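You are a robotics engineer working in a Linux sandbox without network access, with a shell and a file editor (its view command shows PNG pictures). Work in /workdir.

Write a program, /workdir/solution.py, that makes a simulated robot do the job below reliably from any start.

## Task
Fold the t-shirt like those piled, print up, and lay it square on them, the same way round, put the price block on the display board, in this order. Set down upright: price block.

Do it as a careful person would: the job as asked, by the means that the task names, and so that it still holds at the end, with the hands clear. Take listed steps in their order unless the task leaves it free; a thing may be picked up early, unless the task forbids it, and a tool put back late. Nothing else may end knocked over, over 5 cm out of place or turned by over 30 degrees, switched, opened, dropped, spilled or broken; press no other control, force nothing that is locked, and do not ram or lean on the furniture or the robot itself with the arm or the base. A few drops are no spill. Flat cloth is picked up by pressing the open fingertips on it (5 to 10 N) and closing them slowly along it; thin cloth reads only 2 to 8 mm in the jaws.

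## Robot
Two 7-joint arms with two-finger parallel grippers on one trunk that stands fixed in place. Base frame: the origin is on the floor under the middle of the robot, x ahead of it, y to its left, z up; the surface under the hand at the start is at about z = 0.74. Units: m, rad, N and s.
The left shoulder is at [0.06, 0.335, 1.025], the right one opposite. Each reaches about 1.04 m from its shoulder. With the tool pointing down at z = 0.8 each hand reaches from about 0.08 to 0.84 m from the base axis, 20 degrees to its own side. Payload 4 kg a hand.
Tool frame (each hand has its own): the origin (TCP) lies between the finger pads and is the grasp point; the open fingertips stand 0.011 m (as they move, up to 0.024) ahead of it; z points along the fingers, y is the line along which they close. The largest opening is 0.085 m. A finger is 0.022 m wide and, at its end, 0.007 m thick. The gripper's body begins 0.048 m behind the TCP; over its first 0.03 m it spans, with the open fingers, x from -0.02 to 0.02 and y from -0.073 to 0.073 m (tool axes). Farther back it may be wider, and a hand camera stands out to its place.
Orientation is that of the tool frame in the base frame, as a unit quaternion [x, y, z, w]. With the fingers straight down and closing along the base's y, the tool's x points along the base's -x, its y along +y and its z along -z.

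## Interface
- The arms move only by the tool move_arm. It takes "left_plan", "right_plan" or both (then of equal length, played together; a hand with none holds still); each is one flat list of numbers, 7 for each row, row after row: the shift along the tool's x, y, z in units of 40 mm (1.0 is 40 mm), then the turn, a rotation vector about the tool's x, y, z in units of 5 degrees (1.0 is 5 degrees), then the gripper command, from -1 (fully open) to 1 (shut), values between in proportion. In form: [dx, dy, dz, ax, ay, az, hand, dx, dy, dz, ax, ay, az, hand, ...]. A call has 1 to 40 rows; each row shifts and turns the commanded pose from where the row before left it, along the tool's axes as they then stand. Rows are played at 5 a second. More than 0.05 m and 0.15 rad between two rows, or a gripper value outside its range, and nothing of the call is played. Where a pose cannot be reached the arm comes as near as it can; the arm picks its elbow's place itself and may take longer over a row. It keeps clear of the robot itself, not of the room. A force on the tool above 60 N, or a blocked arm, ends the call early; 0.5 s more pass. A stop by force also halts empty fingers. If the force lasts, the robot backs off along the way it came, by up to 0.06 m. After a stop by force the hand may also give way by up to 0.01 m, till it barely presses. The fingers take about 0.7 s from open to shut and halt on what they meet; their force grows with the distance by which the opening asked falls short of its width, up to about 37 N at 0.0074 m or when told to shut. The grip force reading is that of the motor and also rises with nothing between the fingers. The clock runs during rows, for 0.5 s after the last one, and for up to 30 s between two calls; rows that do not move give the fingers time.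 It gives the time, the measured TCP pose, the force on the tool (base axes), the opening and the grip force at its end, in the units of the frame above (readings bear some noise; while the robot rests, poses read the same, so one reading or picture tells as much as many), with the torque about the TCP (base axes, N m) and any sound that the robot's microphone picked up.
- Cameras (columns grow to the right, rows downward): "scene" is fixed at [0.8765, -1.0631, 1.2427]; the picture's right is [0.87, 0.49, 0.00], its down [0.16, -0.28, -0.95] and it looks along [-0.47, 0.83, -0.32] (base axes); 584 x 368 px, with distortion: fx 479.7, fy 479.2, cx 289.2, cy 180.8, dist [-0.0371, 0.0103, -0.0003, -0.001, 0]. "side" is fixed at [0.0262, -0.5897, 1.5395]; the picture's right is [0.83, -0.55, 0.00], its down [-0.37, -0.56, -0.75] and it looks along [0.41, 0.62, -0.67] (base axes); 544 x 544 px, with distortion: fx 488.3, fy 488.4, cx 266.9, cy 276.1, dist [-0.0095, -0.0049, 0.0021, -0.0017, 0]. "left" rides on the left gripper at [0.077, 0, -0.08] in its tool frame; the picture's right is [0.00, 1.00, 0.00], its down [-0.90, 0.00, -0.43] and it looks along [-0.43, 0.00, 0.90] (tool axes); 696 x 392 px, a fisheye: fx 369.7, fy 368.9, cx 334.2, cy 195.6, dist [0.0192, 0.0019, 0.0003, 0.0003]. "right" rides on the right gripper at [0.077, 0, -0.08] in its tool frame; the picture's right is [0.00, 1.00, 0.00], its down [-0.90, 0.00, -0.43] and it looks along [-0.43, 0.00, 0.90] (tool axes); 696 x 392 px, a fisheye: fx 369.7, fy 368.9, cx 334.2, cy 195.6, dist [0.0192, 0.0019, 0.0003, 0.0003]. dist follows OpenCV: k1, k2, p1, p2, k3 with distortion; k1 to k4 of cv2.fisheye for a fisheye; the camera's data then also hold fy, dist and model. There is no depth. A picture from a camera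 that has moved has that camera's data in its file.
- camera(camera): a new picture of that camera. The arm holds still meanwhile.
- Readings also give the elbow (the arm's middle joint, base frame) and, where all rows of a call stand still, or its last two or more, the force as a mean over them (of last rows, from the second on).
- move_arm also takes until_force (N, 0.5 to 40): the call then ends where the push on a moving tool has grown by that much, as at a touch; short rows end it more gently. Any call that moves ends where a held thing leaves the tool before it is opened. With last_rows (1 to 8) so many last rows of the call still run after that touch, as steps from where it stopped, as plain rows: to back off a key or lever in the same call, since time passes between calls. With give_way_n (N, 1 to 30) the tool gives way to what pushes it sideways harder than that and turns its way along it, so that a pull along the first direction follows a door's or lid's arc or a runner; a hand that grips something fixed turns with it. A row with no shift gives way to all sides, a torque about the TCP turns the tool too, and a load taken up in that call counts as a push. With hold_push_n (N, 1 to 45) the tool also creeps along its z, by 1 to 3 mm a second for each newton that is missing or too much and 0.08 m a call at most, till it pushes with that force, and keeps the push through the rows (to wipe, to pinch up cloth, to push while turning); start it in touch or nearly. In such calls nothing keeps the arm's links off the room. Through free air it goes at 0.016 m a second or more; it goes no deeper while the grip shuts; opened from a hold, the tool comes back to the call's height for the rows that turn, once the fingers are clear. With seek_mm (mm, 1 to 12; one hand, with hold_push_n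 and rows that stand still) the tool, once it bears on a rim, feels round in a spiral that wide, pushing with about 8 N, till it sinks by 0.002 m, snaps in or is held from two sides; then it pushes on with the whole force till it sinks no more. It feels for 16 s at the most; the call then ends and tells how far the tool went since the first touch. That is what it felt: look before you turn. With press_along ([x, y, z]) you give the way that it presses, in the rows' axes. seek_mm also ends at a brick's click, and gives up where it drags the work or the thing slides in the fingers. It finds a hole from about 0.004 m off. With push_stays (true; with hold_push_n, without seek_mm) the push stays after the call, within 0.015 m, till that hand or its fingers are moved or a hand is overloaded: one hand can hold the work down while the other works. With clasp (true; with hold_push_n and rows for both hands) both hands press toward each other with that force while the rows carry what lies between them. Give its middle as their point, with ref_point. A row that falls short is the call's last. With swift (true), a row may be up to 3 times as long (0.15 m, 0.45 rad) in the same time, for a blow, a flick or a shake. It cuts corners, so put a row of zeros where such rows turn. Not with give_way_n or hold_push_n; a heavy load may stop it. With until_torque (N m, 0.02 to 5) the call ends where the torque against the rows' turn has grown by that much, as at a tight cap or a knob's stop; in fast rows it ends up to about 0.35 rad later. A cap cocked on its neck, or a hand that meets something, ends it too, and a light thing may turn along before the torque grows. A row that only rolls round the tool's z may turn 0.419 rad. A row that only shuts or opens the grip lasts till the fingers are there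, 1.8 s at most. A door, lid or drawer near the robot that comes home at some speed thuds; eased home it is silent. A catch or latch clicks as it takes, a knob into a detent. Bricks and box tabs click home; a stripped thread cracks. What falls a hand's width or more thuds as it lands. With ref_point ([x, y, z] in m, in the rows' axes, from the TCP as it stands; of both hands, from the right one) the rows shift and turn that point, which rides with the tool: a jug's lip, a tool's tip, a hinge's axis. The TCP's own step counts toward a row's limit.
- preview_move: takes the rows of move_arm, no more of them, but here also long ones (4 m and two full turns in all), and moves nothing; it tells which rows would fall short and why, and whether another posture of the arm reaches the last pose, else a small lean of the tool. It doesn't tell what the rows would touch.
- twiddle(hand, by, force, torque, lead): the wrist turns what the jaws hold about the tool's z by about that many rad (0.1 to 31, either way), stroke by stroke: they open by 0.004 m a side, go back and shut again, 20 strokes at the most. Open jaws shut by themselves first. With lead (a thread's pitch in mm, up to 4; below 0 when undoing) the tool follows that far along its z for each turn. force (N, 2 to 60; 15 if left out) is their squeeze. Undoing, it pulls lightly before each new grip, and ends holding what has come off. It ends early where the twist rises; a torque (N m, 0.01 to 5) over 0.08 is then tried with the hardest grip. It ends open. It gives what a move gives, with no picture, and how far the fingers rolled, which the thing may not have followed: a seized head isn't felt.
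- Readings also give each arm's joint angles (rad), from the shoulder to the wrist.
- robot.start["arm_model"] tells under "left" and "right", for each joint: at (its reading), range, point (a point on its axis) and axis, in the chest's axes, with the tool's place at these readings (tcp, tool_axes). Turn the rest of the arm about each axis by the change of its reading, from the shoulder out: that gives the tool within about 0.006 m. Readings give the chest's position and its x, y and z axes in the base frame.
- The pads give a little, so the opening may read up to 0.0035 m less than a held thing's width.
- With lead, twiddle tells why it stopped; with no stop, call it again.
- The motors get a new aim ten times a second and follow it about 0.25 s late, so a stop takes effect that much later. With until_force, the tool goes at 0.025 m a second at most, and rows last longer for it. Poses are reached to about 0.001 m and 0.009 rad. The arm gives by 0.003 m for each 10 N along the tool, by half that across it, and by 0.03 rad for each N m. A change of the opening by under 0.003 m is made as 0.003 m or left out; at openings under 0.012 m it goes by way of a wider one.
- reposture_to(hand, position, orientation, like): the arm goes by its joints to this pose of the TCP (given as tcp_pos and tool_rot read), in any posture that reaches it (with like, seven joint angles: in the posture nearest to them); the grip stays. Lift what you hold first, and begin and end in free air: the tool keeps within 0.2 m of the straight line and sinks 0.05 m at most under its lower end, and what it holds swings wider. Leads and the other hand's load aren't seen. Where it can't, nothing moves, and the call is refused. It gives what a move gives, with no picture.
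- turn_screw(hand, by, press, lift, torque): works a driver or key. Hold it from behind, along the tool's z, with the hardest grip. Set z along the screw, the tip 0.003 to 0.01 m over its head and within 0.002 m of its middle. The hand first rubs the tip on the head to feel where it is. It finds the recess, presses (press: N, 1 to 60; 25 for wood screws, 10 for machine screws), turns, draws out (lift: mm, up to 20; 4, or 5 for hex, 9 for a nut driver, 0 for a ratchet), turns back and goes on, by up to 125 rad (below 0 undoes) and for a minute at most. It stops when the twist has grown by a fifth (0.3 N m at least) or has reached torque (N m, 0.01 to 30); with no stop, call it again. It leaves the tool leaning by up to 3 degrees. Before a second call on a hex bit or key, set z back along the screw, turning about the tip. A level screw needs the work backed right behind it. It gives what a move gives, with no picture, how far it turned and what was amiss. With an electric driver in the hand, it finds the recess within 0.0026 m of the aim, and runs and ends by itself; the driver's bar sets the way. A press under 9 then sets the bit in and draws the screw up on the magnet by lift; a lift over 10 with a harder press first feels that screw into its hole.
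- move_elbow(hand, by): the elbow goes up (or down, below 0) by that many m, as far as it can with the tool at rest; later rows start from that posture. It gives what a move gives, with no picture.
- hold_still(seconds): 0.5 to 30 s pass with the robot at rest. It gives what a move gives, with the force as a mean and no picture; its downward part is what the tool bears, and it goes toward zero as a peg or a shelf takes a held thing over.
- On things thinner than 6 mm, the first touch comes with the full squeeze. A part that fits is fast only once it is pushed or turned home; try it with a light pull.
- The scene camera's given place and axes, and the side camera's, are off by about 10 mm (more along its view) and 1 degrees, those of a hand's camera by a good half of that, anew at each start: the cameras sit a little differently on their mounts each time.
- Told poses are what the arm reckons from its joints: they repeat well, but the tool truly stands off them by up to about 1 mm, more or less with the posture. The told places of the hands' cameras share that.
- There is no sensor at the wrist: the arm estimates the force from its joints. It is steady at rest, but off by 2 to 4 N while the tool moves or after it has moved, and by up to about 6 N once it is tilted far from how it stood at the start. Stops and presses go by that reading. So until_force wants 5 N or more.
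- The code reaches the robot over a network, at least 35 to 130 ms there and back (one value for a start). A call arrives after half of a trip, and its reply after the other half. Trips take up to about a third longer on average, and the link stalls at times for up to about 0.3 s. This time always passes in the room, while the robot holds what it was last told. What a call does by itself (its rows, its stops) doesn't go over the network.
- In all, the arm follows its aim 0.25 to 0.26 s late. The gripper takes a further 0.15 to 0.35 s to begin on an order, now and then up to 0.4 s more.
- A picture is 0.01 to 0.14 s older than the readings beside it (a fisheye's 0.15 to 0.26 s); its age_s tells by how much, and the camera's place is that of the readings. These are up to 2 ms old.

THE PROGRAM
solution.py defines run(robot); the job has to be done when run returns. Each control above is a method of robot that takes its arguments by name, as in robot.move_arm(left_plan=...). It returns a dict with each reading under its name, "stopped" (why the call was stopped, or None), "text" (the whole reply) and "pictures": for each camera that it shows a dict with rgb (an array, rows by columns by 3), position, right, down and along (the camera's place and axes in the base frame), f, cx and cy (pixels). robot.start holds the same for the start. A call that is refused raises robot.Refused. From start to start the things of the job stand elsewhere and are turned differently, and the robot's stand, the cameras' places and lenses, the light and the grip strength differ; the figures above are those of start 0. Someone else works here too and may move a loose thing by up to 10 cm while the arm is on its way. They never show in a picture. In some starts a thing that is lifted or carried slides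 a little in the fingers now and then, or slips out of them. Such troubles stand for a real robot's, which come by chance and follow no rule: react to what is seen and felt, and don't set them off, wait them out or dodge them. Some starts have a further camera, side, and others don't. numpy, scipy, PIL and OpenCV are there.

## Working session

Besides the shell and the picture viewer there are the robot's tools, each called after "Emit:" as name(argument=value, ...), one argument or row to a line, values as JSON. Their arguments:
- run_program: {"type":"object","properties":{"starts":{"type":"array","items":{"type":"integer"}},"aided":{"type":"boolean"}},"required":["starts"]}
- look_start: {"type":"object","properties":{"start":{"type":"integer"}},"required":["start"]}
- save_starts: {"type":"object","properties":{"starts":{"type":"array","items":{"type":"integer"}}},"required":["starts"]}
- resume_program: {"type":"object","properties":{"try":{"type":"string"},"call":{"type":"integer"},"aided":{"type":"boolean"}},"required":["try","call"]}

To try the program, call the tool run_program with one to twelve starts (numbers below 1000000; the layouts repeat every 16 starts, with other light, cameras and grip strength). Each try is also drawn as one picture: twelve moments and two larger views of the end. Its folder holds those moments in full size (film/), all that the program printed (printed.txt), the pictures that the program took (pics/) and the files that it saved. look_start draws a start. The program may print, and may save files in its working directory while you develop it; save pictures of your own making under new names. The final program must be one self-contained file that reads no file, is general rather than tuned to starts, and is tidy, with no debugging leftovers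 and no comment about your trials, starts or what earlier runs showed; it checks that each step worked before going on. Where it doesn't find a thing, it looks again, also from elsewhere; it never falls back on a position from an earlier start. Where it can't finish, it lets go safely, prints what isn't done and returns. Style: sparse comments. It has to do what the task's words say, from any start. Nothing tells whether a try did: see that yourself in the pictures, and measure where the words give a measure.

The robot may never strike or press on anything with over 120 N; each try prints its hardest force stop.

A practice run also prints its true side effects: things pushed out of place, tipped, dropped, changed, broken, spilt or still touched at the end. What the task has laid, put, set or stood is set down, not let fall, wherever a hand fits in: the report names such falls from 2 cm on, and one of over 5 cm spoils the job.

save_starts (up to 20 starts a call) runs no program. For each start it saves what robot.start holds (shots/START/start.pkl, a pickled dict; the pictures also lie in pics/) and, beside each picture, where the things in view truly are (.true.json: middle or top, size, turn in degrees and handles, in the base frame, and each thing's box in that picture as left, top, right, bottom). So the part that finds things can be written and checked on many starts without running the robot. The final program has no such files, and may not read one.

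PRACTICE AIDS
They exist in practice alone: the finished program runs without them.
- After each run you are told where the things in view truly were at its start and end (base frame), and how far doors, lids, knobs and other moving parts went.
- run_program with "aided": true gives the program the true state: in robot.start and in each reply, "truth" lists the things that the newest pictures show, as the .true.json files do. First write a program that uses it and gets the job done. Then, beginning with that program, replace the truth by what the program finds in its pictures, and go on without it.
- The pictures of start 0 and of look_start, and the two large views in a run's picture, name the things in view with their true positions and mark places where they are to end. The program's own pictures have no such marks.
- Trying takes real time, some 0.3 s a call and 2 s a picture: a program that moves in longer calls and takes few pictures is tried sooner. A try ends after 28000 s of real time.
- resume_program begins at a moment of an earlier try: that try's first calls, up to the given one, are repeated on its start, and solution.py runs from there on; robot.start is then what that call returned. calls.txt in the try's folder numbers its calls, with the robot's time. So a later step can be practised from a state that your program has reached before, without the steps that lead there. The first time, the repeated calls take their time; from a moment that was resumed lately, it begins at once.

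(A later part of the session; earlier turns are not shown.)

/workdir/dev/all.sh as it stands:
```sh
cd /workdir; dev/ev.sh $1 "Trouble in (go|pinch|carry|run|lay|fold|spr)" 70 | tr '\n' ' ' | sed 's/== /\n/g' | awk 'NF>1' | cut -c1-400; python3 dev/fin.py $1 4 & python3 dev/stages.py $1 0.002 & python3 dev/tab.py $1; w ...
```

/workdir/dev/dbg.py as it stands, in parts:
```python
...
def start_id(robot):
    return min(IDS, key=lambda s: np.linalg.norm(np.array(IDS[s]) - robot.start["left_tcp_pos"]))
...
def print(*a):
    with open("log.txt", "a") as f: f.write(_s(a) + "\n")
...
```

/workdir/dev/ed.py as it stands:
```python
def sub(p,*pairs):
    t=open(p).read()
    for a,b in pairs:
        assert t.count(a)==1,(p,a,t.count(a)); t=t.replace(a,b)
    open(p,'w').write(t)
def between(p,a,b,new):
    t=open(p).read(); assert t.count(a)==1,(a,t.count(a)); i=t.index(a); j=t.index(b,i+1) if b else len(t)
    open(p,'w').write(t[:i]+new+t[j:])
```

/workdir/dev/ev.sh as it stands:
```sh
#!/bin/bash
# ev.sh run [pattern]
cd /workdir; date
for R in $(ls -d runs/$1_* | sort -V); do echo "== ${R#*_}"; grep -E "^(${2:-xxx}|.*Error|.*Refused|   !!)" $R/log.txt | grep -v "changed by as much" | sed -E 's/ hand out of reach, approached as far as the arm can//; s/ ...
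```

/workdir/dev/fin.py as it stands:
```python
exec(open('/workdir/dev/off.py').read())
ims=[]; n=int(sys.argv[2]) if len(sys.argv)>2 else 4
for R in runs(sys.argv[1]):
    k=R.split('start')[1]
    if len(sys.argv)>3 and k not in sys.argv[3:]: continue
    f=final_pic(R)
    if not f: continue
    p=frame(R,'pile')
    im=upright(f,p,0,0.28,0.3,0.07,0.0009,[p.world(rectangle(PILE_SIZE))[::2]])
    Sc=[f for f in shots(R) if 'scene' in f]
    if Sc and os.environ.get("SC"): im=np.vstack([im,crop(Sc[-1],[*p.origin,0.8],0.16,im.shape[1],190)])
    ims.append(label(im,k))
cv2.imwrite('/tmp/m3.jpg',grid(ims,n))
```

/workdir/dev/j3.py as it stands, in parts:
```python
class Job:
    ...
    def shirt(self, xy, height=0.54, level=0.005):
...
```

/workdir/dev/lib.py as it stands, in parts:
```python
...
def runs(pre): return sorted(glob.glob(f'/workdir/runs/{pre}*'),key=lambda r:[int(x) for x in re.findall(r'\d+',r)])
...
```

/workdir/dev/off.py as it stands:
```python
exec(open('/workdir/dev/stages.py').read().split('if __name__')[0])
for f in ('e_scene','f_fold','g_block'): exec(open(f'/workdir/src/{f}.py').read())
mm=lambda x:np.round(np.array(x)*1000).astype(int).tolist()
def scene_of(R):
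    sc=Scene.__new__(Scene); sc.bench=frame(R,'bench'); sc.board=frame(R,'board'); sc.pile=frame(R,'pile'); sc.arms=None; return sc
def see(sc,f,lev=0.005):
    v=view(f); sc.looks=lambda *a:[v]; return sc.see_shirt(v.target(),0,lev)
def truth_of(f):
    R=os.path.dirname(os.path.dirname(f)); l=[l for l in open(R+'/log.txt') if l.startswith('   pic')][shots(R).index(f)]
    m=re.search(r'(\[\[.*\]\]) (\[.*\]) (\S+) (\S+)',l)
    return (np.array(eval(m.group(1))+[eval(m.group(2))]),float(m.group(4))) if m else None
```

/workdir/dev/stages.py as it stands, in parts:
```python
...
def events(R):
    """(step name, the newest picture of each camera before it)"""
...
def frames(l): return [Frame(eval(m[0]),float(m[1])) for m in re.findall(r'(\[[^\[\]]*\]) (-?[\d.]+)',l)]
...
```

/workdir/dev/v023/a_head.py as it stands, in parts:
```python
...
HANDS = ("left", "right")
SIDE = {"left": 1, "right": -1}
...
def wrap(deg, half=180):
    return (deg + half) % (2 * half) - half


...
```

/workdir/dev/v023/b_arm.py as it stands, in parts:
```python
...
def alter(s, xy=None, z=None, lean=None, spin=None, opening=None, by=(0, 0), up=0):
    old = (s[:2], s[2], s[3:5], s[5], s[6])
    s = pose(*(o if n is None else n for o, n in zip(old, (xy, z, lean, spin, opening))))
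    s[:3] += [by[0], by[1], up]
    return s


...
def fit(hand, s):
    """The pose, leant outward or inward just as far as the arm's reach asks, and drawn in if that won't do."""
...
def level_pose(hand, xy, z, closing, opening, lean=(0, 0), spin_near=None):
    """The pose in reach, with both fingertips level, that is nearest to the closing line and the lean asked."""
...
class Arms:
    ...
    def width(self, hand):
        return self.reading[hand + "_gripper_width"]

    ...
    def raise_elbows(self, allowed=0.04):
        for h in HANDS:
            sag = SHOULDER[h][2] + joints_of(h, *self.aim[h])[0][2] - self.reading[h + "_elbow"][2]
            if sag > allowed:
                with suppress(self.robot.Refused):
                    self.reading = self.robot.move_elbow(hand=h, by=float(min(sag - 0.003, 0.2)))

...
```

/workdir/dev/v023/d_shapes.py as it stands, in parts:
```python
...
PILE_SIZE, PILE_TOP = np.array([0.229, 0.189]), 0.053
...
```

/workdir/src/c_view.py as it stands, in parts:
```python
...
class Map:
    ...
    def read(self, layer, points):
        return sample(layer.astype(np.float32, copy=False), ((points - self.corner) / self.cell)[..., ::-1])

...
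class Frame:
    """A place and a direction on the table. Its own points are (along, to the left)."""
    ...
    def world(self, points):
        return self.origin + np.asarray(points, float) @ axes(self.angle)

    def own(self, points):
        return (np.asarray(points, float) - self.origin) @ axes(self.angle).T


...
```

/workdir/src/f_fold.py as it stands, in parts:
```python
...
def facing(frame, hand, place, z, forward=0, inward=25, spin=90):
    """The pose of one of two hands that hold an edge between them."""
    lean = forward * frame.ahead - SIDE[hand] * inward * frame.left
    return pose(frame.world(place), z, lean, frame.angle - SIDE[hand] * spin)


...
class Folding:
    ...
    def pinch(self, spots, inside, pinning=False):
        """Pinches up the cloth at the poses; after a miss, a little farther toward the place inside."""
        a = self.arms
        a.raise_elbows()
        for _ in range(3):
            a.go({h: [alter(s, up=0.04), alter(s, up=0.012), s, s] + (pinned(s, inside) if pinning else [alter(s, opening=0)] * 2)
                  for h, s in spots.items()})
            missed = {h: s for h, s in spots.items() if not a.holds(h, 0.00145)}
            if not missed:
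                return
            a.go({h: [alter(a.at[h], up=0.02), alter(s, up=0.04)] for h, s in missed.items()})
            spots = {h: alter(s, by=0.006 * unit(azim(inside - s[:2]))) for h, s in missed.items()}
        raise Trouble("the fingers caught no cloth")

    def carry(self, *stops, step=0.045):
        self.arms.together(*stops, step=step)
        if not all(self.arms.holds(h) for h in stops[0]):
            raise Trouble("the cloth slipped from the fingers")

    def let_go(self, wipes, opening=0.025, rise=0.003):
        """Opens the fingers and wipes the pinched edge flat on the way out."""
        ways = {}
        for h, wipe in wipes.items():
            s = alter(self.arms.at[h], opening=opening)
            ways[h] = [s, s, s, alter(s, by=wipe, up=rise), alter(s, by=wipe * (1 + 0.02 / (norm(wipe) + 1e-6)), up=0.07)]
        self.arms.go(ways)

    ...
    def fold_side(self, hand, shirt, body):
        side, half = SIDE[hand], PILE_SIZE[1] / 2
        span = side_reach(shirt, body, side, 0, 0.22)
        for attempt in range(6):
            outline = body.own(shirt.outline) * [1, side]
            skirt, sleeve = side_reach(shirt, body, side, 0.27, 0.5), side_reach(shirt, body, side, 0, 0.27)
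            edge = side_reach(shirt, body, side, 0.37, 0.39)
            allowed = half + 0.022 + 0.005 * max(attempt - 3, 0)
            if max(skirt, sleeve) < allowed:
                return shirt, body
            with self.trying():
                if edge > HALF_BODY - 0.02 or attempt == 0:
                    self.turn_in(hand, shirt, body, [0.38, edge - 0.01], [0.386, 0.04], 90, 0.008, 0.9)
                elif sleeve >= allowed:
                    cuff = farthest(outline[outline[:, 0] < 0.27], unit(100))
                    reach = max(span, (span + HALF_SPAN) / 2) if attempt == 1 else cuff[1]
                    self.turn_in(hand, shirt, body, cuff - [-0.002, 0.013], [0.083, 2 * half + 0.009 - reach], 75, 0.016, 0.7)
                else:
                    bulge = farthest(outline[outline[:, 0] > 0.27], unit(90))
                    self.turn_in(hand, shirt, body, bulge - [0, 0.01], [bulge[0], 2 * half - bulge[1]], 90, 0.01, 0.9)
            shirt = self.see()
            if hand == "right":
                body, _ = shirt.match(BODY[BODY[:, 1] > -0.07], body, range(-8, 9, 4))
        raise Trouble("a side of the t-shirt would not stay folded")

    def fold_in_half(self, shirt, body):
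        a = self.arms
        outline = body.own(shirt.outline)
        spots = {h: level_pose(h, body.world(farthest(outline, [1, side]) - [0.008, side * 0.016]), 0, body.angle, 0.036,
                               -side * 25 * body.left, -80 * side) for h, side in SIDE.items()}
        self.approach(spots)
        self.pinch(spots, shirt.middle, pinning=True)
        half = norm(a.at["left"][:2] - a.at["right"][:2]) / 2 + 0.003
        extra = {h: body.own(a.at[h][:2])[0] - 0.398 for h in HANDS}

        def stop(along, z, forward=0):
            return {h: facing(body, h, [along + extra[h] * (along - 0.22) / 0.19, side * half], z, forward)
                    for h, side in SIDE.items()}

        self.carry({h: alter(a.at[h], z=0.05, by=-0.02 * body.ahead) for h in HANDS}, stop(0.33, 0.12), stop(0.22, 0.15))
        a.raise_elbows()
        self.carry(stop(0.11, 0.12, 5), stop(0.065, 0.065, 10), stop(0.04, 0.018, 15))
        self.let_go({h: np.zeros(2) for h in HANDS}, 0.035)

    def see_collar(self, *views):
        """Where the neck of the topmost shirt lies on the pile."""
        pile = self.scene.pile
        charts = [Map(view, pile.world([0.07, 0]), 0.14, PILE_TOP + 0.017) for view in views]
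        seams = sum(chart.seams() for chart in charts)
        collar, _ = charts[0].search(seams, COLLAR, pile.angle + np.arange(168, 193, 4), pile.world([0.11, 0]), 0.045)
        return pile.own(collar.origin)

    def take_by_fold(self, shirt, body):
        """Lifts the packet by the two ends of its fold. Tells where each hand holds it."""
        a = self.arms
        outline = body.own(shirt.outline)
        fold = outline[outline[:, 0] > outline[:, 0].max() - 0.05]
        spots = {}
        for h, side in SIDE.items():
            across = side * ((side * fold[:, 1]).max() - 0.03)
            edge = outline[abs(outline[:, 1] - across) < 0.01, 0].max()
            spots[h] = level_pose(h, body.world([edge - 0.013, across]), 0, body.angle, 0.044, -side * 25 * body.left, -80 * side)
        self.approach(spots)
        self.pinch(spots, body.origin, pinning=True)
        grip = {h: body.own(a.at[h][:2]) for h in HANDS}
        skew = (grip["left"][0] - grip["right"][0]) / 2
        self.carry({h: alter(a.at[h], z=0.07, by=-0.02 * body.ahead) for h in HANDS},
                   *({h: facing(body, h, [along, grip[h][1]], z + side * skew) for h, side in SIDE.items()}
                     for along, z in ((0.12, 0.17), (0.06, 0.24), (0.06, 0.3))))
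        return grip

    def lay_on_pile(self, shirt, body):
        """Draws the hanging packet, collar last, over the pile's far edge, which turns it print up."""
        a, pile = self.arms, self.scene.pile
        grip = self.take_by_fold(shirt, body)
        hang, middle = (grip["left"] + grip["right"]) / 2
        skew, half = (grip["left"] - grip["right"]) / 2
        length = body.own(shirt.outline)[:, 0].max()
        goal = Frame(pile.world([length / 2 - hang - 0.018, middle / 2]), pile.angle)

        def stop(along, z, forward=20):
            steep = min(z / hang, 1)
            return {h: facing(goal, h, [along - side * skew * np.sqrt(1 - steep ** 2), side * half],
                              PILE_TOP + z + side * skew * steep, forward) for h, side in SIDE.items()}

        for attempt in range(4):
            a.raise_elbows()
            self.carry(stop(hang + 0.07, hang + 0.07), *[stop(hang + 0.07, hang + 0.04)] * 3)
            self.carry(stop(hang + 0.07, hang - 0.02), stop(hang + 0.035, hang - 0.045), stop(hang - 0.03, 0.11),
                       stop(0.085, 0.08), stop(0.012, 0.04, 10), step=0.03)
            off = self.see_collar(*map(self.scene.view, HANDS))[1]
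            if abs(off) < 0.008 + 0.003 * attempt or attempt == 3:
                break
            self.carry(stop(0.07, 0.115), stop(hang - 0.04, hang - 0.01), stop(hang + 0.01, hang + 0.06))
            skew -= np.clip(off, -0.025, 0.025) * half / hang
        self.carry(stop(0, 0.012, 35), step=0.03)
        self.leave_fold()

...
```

```bash
cd /workdir && cp -r src dev/v024 && cat > /tmp/e.py <<'E'
exec(open('/workdir/dev/ed.py').read())
F='/workdir/src/f_fold.py'
sub(F,('[0.386, 0.04]','[0.386, 0.031]'),('2 * half + 0.009 - reach','2 * half + 0.005 - reach'))
between(F,"        extra = {h: body.own","    def see_collar",'''        self.carry({h: alter(a.at[h], z=0.05, by=-0.02 * body.ahead) for h in HANDS},
                   *({h: facing(body, h, [along, side * half], z) for h, side in SIDE.items()}
                     for along, z in ((0.335, 0.12), (0.22, 0.15))))
        a.raise_elbows()
        # A thick pinch, or a hand that leant far, has gathered cloth from farther up and leaves more of it beyond.
        beyond = {h: (0.405 - body.own(s[:2])[0]) / 2 + 7 * a.width(h) + 0.001 * (s[3:5] @ body.ahead) for h, s in spots.items()}
        self.carry(*({h: facing(body, h, [along + np.clip(beyond[h], 0.02, 0.07), side * half], z, forward)
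                      for h, side in SIDE.items()} for along, z, forward in ((0.06, 0.12, 5), (0.013, 0.065, 10), (-0.012, 0.018, 15))))
        self.let_go({h: np.zeros(2) for h in HANDS}, 0.035)

''')
sub(F,('''        a = self.arms
        outline = body.own(shirt.outline)
        fold =''','''        a, pile = self.arms, self.scene.pile
        outline = body.own(shirt.outline)
        fold ='''),("(side * fold[:, 1]).max() - 0.03)","(side * fold[:, 1]).max() - 0.036)"),
('''            spots[h] = level_pose(h, body.world([edge - 0.013, across]), 0, body.angle, 0.044, -side * 25 * body.left, -80 * side)
''','''            needed = -side * fit(h, facing(pile, h, [-0.09, across], PILE_TOP))[3:5] @ pile.left
            inward[h] = np.clip(needed - 10, 28, 57)
            spots[h] = level_pose(h, body.world([edge - P["c"][1], across]), 0, body.angle, P["c"][0],
                                  -side * inward[h] * body.left, -80 * side)
'''),('''        spots = {}
        for h, side in SIDE.items():
            across''','''        spots, inward = {}, {}
        for h, side in SIDE.items():
            across'''),("z + side * skew) for","z + side * skew, 0, inward[h]) for"),("side * skew * steep, forward)","side * skew * steep, forward, 28)"),
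("self.pinch(spots, body.origin, pinning=True)",'self.pinch(spots, body.origin, P["c"][2])'),("hang - 0.018,",'hang - P["c"][3],'),
('''        for attempt in range(4):
            a.raise_elbows()''','''        for attempt in range(3):
            a.raise_elbows()'''),("abs(off) < 0.008 + 0.003 * attempt or attempt == 3","abs(off) < 0.012 + 0.004 * attempt or attempt == 2"))
E
python3 /tmp/e.py; cat > dev/var.py <<'E'

_run0 = run
def run(robot):
    global P
    k = start_id(robot)
    P = {"c": ((0.052, 0.017, True, 0.026), (0.046, 0.016, False, 0.005), (0.046, 0.016, False, 0.005))[k % 3]}
    print(P)
    _run0(robot)
E
dev/build.sh; python3 dev/fake.py 33 | tail -2
```

```text
END real 5
```

Emit:
run_program(
  starts=[30,33,36,37,38,43,44,45,46,47,52,54],
  aided=true,
)

```text
start 30: the program ran to its end; ended at 220 s after 88 calls; force stops 0; side effects: none; picture: runs/025_start30/film.png
truly, at the start (base frame, m): yellow t-shirt middle [0.518, 0.024, 0.772], its own corners (two of the hem, then the upper outer ends) [[0.447, -0.013, 0.741], [0.51, 0.024, 0.741], [0.603, -0.046, 0.741], [0.436, 0.071, 0.741]], the middle of its top edge [0.604, 0.037, 0.745], 20% lying open; price block middle [0.414, 0.911, 0.758], turned -81.0 degrees; display board top [0.381, 0.712, 0.752], turned -105.0 degrees; display board middle [0.507, 0.678, 0.746], turned -105.0 degrees; folded yellow t-shirt middle [0.539, 0.667, 0.783], turned -105.0 degrees; folded yellow t-shirt middle [0.542, 0.669, 0.762], turned -106.0 degrees
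truly, at the end (base frame, m): yellow t-shirt middle [0.522, 0.658, 0.808], its own corners (two of the hem, then the upper outer ends) [[0.613, 0.688, 0.798], [0.61, 0.591, 0.8], [0.58, 0.669, 0.808], [0.557, 0.61, 0.808]], the middle of its top edge [0.63, 0.633, 0.795], 25% lying open; price block middle [0.378, 0.72, 0.77], turned -105.0 degrees; display board top [0.381, 0.712, 0.752], turned -105.0 degrees; folded yellow t-shirt middle [0.538, 0.667, 0.783], turned -105.0 degrees; display board middle [0.507, 0.678, 0.746], turned -105.0 degrees; folded yellow t-shirt middle [0.542, 0.669, 0.762], turned -106.0 degrees

start 33: the program ran to its end; ended at 220 s after 89 calls; force stops 0; side effects: none; picture: runs/025_start33/film.png
truly, at the start (base frame, m): yellow t-shirt middle [0.639, -0.446, 0.772], its own corners (two of the hem, then the upper outer ends) [[0.561, -0.434, 0.741], [0.633, -0.441, 0.741], [0.666, -0.553, 0.741], [0.602, -0.359, 0.741]], the middle of its top edge [0.716, -0.487, 0.745], 21% lying open; price block middle [0.585, 0.312, 0.758], turned -87.0 degrees; display board top [0.515, 0.114, 0.752], turned -88.0 degrees; folded yellow t-shirt middle [0.679, 0.118, 0.783], turned -87.0 degrees; display board middle [0.645, 0.119, 0.746], turned -88.0 degrees; folded yellow t-shirt middle [0.681, 0.121, 0.762], turned -89.0 degrees
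truly, at the end (base frame, m): yellow t-shirt middle [0.66, 0.117, 0.808], its own corners (two of the hem, then the upper outer ends) [[0.771, 0.138, 0.795], [0.755, 0.074, 0.796], [0.687, 0.153, 0.814], [0.684, 0.042, 0.811]], the middle of its top edge [0.782, 0.116, 0.795], 25% lying open; price block middle [0.514, 0.118, 0.77], turned -88.0 degrees; display board top [0.515, 0.114, 0.752], turned -88.0 degrees; folded yellow t-shirt middle [0.678, 0.118, 0.783], turned -87.0 degrees; display board middle [0.645, 0.119, 0.746], turned -88.0 degrees; folded yellow t-shirt middle [0.681, 0.121, 0.762], turned -89.0 degrees

start 36: the program ran to its end; ended at 230 s after 88 calls; force stops 0; side effects: none; picture: runs/025_start36/film.png
truly, at the start (base frame, m): yellow t-shirt middle [0.443, -0.579, 0.772], its own corners (two of the hem, then the upper outer ends) [[0.364, -0.569, 0.741], [0.437, -0.575, 0.741], [0.473, -0.685, 0.741], [0.403, -0.494, 0.741]], the middle of its top edge [0.521, -0.618, 0.745], 21% lying open; price block middle [0.411, 0.31, 0.758], turned -92.0 degrees; display board top [0.377, 0.084, 0.752], turned -88.0 degrees; folded yellow t-shirt middle [0.54, 0.087, 0.783], turned -88.0 degrees; folded yellow t-shirt middle [0.543, 0.09, 0.762], turned -89.0 degrees; display board middle [0.507, 0.088, 0.746], turned -88.0 degrees
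truly, at the end (base frame, m): yellow t-shirt middle [0.52, 0.088, 0.809], its own corners (two of the hem, then the upper outer ends) [[0.608, 0.125, 0.807], [0.633, 0.046, 0.805], [0.551, 0.123, 0.815], [0.548, 0.028, 0.809]], the middle of its top edge [0.636, 0.086, 0.803], 25% lying open; price block middle [0.377, 0.084, 0.77], turned -88.0 degrees; display board top [0.377, 0.084, 0.752], turned -88.0 degrees; folded yellow t-shirt middle [0.54, 0.087, 0.783], turned -88.0 degrees; display board middle [0.507, 0.088, 0.746], turned -88.0 degrees; folded yellow t-shirt middle [0.543, 0.09, 0.762], turned -89.0 degrees

start 37: the program ran to its end; ended at 194 s after 83 calls; force stops 0; side effects: none; picture: runs/025_start37/film.png
truly, at the start (base frame, m): yellow t-shirt middle [0.505, -0.268, 0.772], its own corners (two of the hem, then the upper outer ends) [[0.426, -0.275, 0.741], [0.498, -0.265, 0.741], [0.557, -0.365, 0.741], [0.448, -0.193, 0.741]], the middle of its top edge [0.589, -0.289, 0.745], 21% lying open; price block middle [0.472, 0.503, 0.758], turned -101.0 degrees; display board top [0.426, 0.291, 0.752], turned -88.0 degrees; folded yellow t-shirt middle [0.589, 0.295, 0.783], turned -87.0 degrees; display board middle [0.556, 0.296, 0.746], turned -88.0 degrees; folded yellow t-shirt middle [0.592, 0.299, 0.762], turned -88.0 degrees
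truly, at the end (base frame, m): yellow t-shirt middle [0.581, 0.294, 0.808], its own corners (two of the hem, then the upper outer ends) [[0.677, 0.332, 0.795], [0.672, 0.239, 0.798], [0.615, 0.34, 0.807], [0.616, 0.263, 0.814]], the middle of its top edge [0.701, 0.306, 0.796], 27% lying open; price block middle [0.427, 0.289, 0.77], turned -88.0 degrees; display board top [0.426, 0.291, 0.752], turned -88.0 degrees; folded yellow t-shirt middle [0.589, 0.295, 0.783], turned -87.0 degrees; display board middle [0.556, 0.296, 0.746], turned -88.0 degrees; folded yellow t-shirt middle [0.592, 0.299, 0.762], turned -88.0 degrees

start 38: the program ran to its end; ended at 200 s after 82 calls; force stops 0; side effects: none; picture: runs/025_start38/film.png
truly, at the start (base frame, m): yellow t-shirt middle [0.707, -0.388, 0.772], its own corners (two of the hem, then the upper outer ends) [[0.63, -0.367, 0.741], [0.701, -0.383, 0.741], [0.722, -0.497, 0.741], [0.679, -0.298, 0.741]], the middle of its top edge [0.779, -0.436, 0.745], 20% lying open; price block middle [0.599, 0.504, 0.758], turned -114.0 degrees; display board top [0.57, 0.258, 0.752], turned -95.0 degrees; folded yellow t-shirt middle [0.732, 0.241, 0.783], turned -95.0 degrees; display board middle [0.699, 0.246, 0.746], turned -95.0 degrees; folded yellow t-shirt middle [0.735, 0.243, 0.762], turned -96.0 degrees
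truly, at the end (base frame, m): yellow t-shirt middle [0.722, 0.244, 0.808], its own corners (two of the hem, then the upper outer ends) [[0.827, 0.293, 0.799], [0.818, 0.197, 0.797], [0.737, 0.271, 0.813], [0.77, 0.182, 0.814]], the middle of its top edge [0.839, 0.241, 0.795], 25% lying open; price block middle [0.569, 0.256, 0.77], turned -95.0 degrees; display board top [0.57, 0.258, 0.752], turned -95.0 degrees; folded yellow t-shirt middle [0.732, 0.241, 0.783], turned -95.0 degrees; display board middle [0.699, 0.246, 0.746], turned -95.0 degrees; folded yellow t-shirt middle [0.735, 0.243, 0.762], turned -96.0 degrees

start 43: the program ran to its end; ended at 212 s after 89 calls; force stops 0; side effects: none; picture: runs/025_start43/film.png
truly, at the start (base frame, m): yellow t-shirt middle [0.592, -0.377, 0.772], its own corners (two of the hem, then the upper outer ends) [[0.514, -0.393, 0.741], [0.584, -0.375, 0.741], [0.655, -0.467, 0.741], [0.526, -0.309, 0.741]], the middle of its top edge [0.678, -0.387, 0.745], 21% lying open; price block middle [0.478, 0.461, 0.758], turned -99.0 degrees; display board top [0.424, 0.271, 0.752], turned -99.0 degrees; folded yellow t-shirt middle [0.585, 0.242, 0.783], turned -99.0 degrees; folded yellow t-shirt middle [0.588, 0.245, 0.762], turned -100.0 degrees; display board middle [0.553, 0.25, 0.746], turned -99.0 degrees
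truly, at the end (base frame, m): yellow t-shirt middle [0.575, 0.247, 0.807], its own corners (two of the hem, then the upper outer ends) [[0.672, 0.296, 0.797], [0.658, 0.212, 0.799], [0.592, 0.24, 0.805], [0.622, 0.199, 0.803]], the middle of its top edge [0.7, 0.214, 0.792], 28% lying open; price block middle [0.423, 0.275, 0.77], turned -99.0 degrees; display board top [0.424, 0.271, 0.752], turned -99.0 degrees; folded yellow t-shirt middle [0.585, 0.242, 0.783], turned -99.0 degrees; display board middle [0.553, 0.25, 0.746], turned -99.0 degrees; folded yellow t-shirt middle [0.588, 0.245, 0.762], turned -100.0 degrees

start 44: the program ran to its end; ended at 205 s after 83 calls; force stops 0; side effects: none; picture: runs/025_start44/film.png
truly, at the start (base frame, m): yellow t-shirt middle [0.678, -0.338, 0.772], its own corners (two of the hem, then the upper outer ends) [[0.599, -0.327, 0.741], [0.672, -0.334, 0.741], [0.707, -0.445, 0.741], [0.639, -0.252, 0.741]], the middle of its top edge [0.756, -0.377, 0.745], 21% lying open; price block middle [0.588, 0.545, 0.758], turned -91.0 degrees; display board top [0.509, 0.3, 0.752], turned -93.0 degrees; folded yellow t-shirt middle [0.672, 0.289, 0.783], turned -92.0 degrees; display board middle [0.639, 0.293, 0.746], turned -93.0 degrees; folded yellow t-shirt middle [0.675, 0.292, 0.762], turned -94.0 degrees
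truly, at the end (base frame, m): yellow t-shirt middle [0.661, 0.291, 0.808], its own corners (two of the hem, then the upper outer ends) [[0.758, 0.338, 0.795], [0.736, 0.256, 0.795], [0.684, 0.345, 0.822], [0.734, 0.245, 0.803]], the middle of its top edge [0.781, 0.28, 0.795], 26% lying open; price block middle [0.508, 0.301, 0.77], turned -93.0 degrees; display board top [0.509, 0.3, 0.752], turned -93.0 degrees; folded yellow t-shirt middle [0.672, 0.289, 0.783], turned -92.0 degrees; display board middle [0.639, 0.293, 0.746], turned -93.0 degrees; folded yellow t-shirt middle [0.675, 0.292, 0.762], turned -94.0 degrees

start 45: the program ran to its end; ended at 208 s after 87 calls; force stops 0; side effects: none; picture: runs/025_start45/film.png
truly, at the start (base frame, m): yellow t-shirt middle [0.645, -0.473, 0.772], its own corners (two of the hem, then the upper outer ends) [[0.57, -0.448, 0.741], [0.64, -0.467, 0.741], [0.655, -0.583, 0.741], [0.623, -0.381, 0.741]], the middle of its top edge [0.715, -0.525, 0.745], 20% lying open; price block middle [0.534, 0.4, 0.758], turned -64.0 degrees; display board top [0.452, 0.15, 0.752], turned -85.0 degrees; folded yellow t-shirt middle [0.615, 0.161, 0.783], turned -84.0 degrees; display board middle [0.582, 0.161, 0.746], turned -85.0 degrees; folded yellow t-shirt middle [0.618, 0.165, 0.762], turned -86.0 degrees
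truly, at the end (base frame, m): yellow t-shirt middle [0.601, 0.166, 0.807], its own corners (two of the hem, then the upper outer ends) [[0.694, 0.232, 0.795], [0.689, 0.158, 0.802], [0.634, 0.22, 0.812], [0.649, 0.12, 0.811]], the middle of its top edge [0.719, 0.166, 0.795], 26% lying open; price block middle [0.452, 0.149, 0.77], turned -85.0 degrees; display board top [0.452, 0.15, 0.752], turned -85.0 degrees; folded yellow t-shirt middle [0.615, 0.161, 0.783], turned -84.0 degrees; display board middle [0.582, 0.161, 0.746], turned -85.0 degrees; folded yellow t-shirt middle [0.618, 0.165, 0.762], turned -86.0 degrees

start 46: the program ran to its end; ended at 222 s after 93 calls; force stops 0; side effects: none; picture: runs/025_start46/film.png
truly, at the start (base frame, m): yellow t-shirt middle [0.518, 0.024, 0.772], its own corners (two of the hem, then the upper outer ends) [[0.447, -0.013, 0.741], [0.51, 0.024, 0.741], [0.603, -0.046, 0.741], [0.436, 0.072, 0.741]], the middle of its top edge [0.604, 0.037, 0.745], 20% lying open; price block middle [0.413, 0.911, 0.758], turned -81.0 degrees; display board top [0.381, 0.712, 0.752], turned -105.0 degrees; folded yellow t-shirt middle [0.538, 0.667, 0.783], turned -105.0 degrees; folded yellow t-shirt middle [0.542, 0.669, 0.762], turned -106.0 degrees; display board middle [0.507, 0.678, 0.746], turned -105.0 degrees
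truly, at the end (base frame, m): yellow t-shirt middle [0.526, 0.66, 0.807], its own corners (two of the hem, then the upper outer ends) [[0.608, 0.69, 0.798], [0.596, 0.606, 0.8], [0.588, 0.682, 0.814], [0.58, 0.613, 0.811]], the middle of its top edge [0.647, 0.638, 0.795], 27% lying open; price block middle [0.379, 0.715, 0.77], turned -106.0 degrees; display board top [0.381, 0.712, 0.752], turned -105.0 degrees; folded yellow t-shirt middle [0.538, 0.667, 0.783], turned -105.0 degrees; display board middle [0.507, 0.678, 0.746], turned -105.0 degrees; folded yellow t-shirt middle [0.542, 0.669, 0.762], turned -106.0 degrees

start 47: the program ran to its end; ended at 221 s after 87 calls; force stops 0; side effects: none; picture: runs/025_start47/film.png
truly, at the start (base frame, m): yellow t-shirt middle [0.459, -0.403, 0.772], its own corners (two of the hem, then the upper outer ends) [[0.382, -0.422, 0.741], [0.452, -0.401, 0.741], [0.526, -0.491, 0.741], [0.392, -0.337, 0.741]], the middle of its top edge [0.546, -0.411, 0.745], 21% lying open; price block middle [0.43, 0.504, 0.758], turned -69.0 degrees; display board top [0.365, 0.31, 0.752], turned -93.0 degrees; folded yellow t-shirt middle [0.528, 0.298, 0.783], turned -93.0 degrees; folded yellow t-shirt middle [0.531, 0.301, 0.762], turned -94.0 degrees; display board middle [0.495, 0.302, 0.746], turned -93.0 degrees
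truly, at the end (base frame, m): yellow t-shirt middle [0.517, 0.298, 0.806], its own corners (two of the hem, then the upper outer ends) [[0.607, 0.373, 0.797], [0.606, 0.233, 0.797], [0.552, 0.346, 0.808], [0.549, 0.262, 0.804]], the middle of its top edge [0.64, 0.283, 0.795], 29% lying open; price block middle [0.36, 0.309, 0.77], turned -94.0 degrees; display board top [0.365, 0.31, 0.752], turned -93.0 degrees; folded yellow t-shirt middle [0.528, 0.298, 0.783], turned -93.0 degrees; display board middle [0.495, 0.302, 0.746], turned -93.0 degrees; folded yellow t-shirt middle [0.531, 0.301, 0.762], turned -94.0 degrees

start 52: the program ran to its end; ended at 229 s after 91 calls; force stops 0; side effects: none; picture: runs/025_start52/film.png
truly, at the start (base frame, m): yellow t-shirt middle [0.443, -0.579, 0.772], its own corners (two of the hem, then the upper outer ends) [[0.364, -0.569, 0.741], [0.437, -0.575, 0.741], [0.473, -0.685, 0.741], [0.403, -0.494, 0.741]], the middle of its top edge [0.521, -0.618, 0.745], 21% lying open; price block middle [0.411, 0.31, 0.758], turned -92.0 degrees; display board top [0.377, 0.084, 0.752], turned -88.0 degrees; folded yellow t-shirt middle [0.54, 0.087, 0.783], turned -88.0 degrees; display board middle [0.507, 0.088, 0.746], turned -88.0 degrees; folded yellow t-shirt middle [0.543, 0.09, 0.762], turned -89.0 degrees
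truly, at the end (base frame, m): yellow t-shirt middle [0.53, 0.09, 0.809], its own corners (two of the hem, then the upper outer ends) [[0.613, 0.101, 0.801], [0.597, 0.084, 0.798], [0.569, 0.134, 0.818], [0.589, 0.034, 0.805]], the middle of its top edge [0.655, 0.094, 0.794], 25% lying open; price block middle [0.376, 0.087, 0.77], turned -88.0 degrees; display board top [0.377, 0.084, 0.752], turned -88.0 degrees; folded yellow t-shirt middle [0.54, 0.087, 0.783], turned -88.0 degrees; display board middle [0.507, 0.088, 0.746], turned -88.0 degrees; folded yellow t-shirt middle [0.543, 0.09, 0.762], turned -89.0 degrees

start 54: the program ran to its end; ended at 221 s after 92 calls; force stops 0; side effects: none; picture: runs/025_start54/film.png
truly, at the start (base frame, m): yellow t-shirt middle [0.707, -0.388, 0.772], its own corners (two of the hem, then the upper outer ends) [[0.63, -0.367, 0.741], [0.702, -0.382, 0.741], [0.723, -0.497, 0.741], [0.679, -0.297, 0.741]], the middle of its top edge [0.779, -0.436, 0.745], 20% lying open; price block middle [0.599, 0.504, 0.758], turned -114.0 degrees; display board top [0.569, 0.258, 0.752], turned -95.0 degrees; folded yellow t-shirt middle [0.732, 0.241, 0.783], turned -95.0 degrees; display board middle [0.699, 0.246, 0.746], turned -95.0 degrees; folded yellow t-shirt middle [0.735, 0.244, 0.762], turned -96.0 degrees
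truly, at the end (base frame, m): yellow t-shirt middle [0.722, 0.238, 0.806], its own corners (two of the hem, then the upper outer ends) [[0.825, 0.265, 0.795], [0.785, 0.179, 0.797], [0.781, 0.26, 0.81], [0.793, 0.185, 0.797]], the middle of its top edge [0.841, 0.22, 0.795], 28% lying open; price block middle [0.57, 0.258, 0.77], turned -95.0 degrees; display board top [0.569, 0.258, 0.752], turned -95.0 degrees; folded yellow t-shirt middle [0.732, 0.241, 0.783], turned -95.0 degrees; display board middle [0.699, 0.246, 0.746], turned -95.0 degrees; folded yellow t-shirt middle [0.735, 0.244, 0.762], turned -96.0 degrees
```

```bash
cd /workdir && sed -i "s|,'F','/'.join(re.findall(r'F=.*|,'/'.join(re.findall(r'w=(\\\\S+)',[e for e in E[i:] if e[0]=='carry'][-1][2]))]|" dev/tab.py && SC=1 dev/all.sh 025
```

```text
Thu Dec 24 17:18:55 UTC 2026 
30 h1t4 hemW 139 L [197,204] W [174,170] w 8.0/7.0 7.0/6.7 col [114,-24] [120,-13] [97,-1] box [-122,-103] [107,86] [229,189] 0.87 [T]
33 h1t4 hemW 151 L [199,203] W [167,172] w 7.2/8.0 6.8/7.6 col [111,2] [98,10] box [-121,-86] [111,89] [232,175] 0.73 [F]
36 h1t4 hemW 160 L [209,197] W [179,174] w 7.1/8.7 7.1/8.1 col [105,-6] [93,-2] box [-128,-85] [104,97] [232,182] 0.85 [T]
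37 h1t4 hemW 147 L [205,209] W [179,175] w 8.1/8.7 7.2/7.2 col [122,8] [108,13] box [-115,-94] [120,92] [234,186] 0.89 [T]
38 h1t4 hemW 143 L [204,207] W [172,171] w 5.9/7.3 5.3/5.9 col [108,11] [100,15] box [-116,-85] [116,99] [232,184] 0.87 [T]
43 h1t4 hemW 160 L [200,214] W [178,177] w 6.5/8.0 5.5/7.3 col [118,-30] [119,-11] [114,-10] box [-116,-87] [121,104] [237,191] 0.87 [T]
44 h1t4 hemW 144 L [209,211] W [170,171] w 8.6/6.6 6.6/6.2 col [122,1] [110,2] box [-123,-86] [118,95] [241,181] 0.88 [T]
45 h1t4 hemW 146 L [200,210] W [170,170] w 7.6/8.4 6.4/7.2 col [124,-24] [125,-6] [104,3] box [-119,-84] [108,106] [227,190] 0.88 [T]
46 h1t4 hemW 140 L [208,206] W [171,172] w 7.2/6.0 6.8/5.6 col [136,-40] [123,-28] [120,-17] [111,5] box [-132,-101] [121,98] [253,198] 0.81 [T]
47 h1t4 hemW 163 L [205,211] W [187,183] w 5.3/7.7 5.3/6.5 col [123,0] [114,-3] box [-116,-97] [118,106] [234,203] 0.85 [T]
52 h1t4 hemW 119 L [208,213] W [166,161] w 6.9/7.6 6.4/7.1 col [128,-10] [112,8] box [-119,-85] [117,91] [235,177] 0.9 [T]
54 h1t4 hemW 145 L [211,216] W [182,178] w 8.1/7.8 7.0/6.7 col [112,33] [119,26] [121,-9] [111,-6] box [-130,-97] [120,93] [250,190] 0.84 [T]
```

View /tmp/m3.jpg

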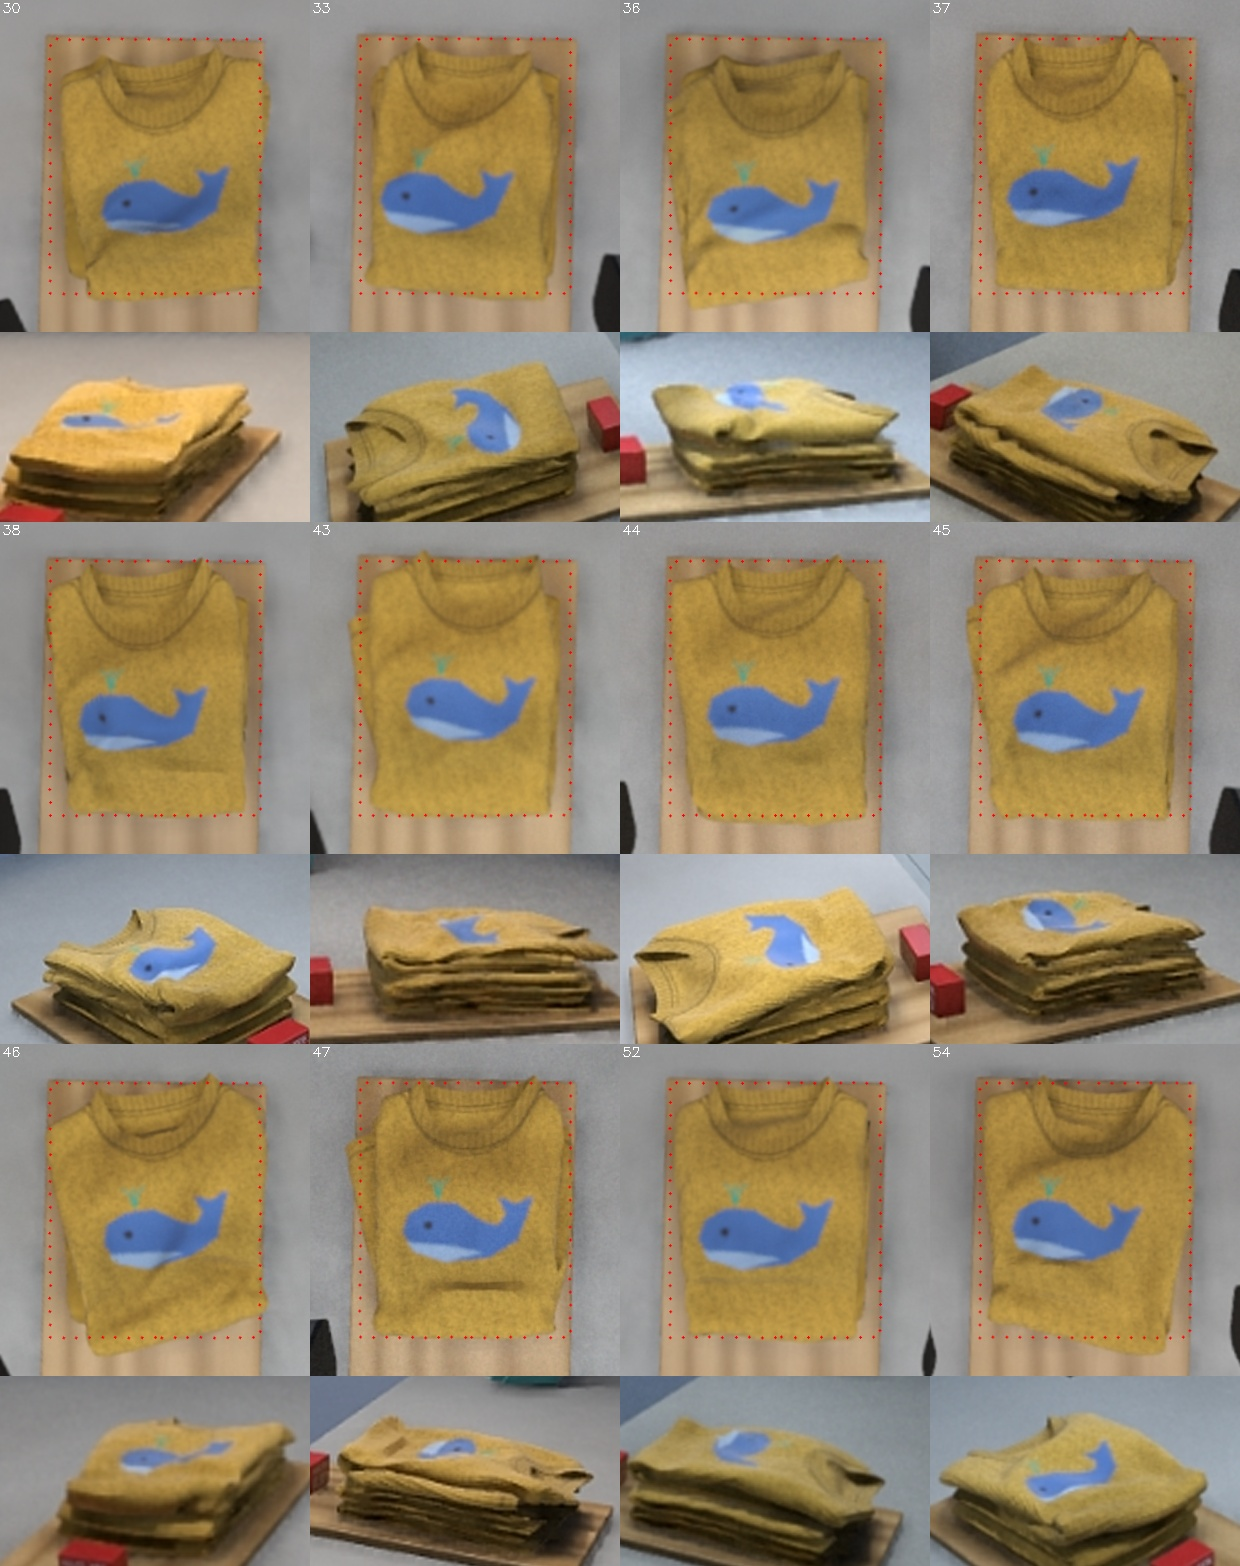

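```bash
cd /workdir && cp -r src dev/v025 && cat > /tmp/u.py <<'E'
exec(open('/workdir/dev/off.py').read())
from multiprocessing import Pool
def hem_misfit(shirt,angle):
    along, across = Frame(shirt.middle, angle).own(shirt.outline).T
    return np.mean([abs(np.ptp(across[along > along.max() - d]) - 0.305) for d in (0.02, 0.04, 0.06,0.08)])
def one(R):
    out=[]
    try:
      E=events(R); sc=scene_of(R)
      for e in E:
        if e[0] in('>lay_by_hem','>lay_by_cuffs'):
            s=see(sc,e[1]['any']); A=np.arange(0,360,3); m=np.array([hem_misfit(s,a) for a in A]); k=m.argmin(); m2=m[abs(wrap(A-A[k]))>30].min()
            if e[0]=='>lay_by_hem':
                f=frames(e[2])[0]; end=int(e[2].split()[-1]); out.append((int(wrap(A[k]-f.angle-90*(1-end))),mm(m[k]),mm(m2),R[-11:]))
            else: out.append(('c',mm(m[k]),0,''))
    except Exception as x: pass
    return out
O=sum(Pool(6).map(one,sum((runs('0%d'%r) for r in range(17,26)),[])),[])
print('heaps',min(o[1] for o in O if o[0]=='c'))
H=[o for o in O if o[0]!='c']; print(len(H),np.percentile([o[1] for o in H],[50,90,100]),np.percentile([o[2] for o in H],[0,10,50]))
print([o for o in H if abs(o[0])>8 or o[1]>35])
E
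python3 /tmp/u.py
```

```text
heaps 93
106 [ 8.  9. 10.] [ 7.  9. 14.]
[(-74, 8, 9, '017_start43'), (-71, 8, 9, '017_start45'), (-75, 7, 10, '019_start45'), (-75, 8, 9, '019_start47'), (-73, 9, 10, '020_start55'), (-75, 6, 9, '021_start45'), (-74, 9, 11, '021_start47'), (-75, 6, 7, '021_start54'), (-74, 10, 12, '022_start47'), (-74, 8, 9, '022_start57'), (-74, 7, 9, '022_start58'), (-72, 8, 8, '023_start57'), (-71, 9, 10, '023_start58'), (-73, 6, 9, '024_start60'), (-74, 6, 9, '024_start66'), (-73, 8, 8, '025_start43'), (-75, 8, 9, '025_start45')]
```

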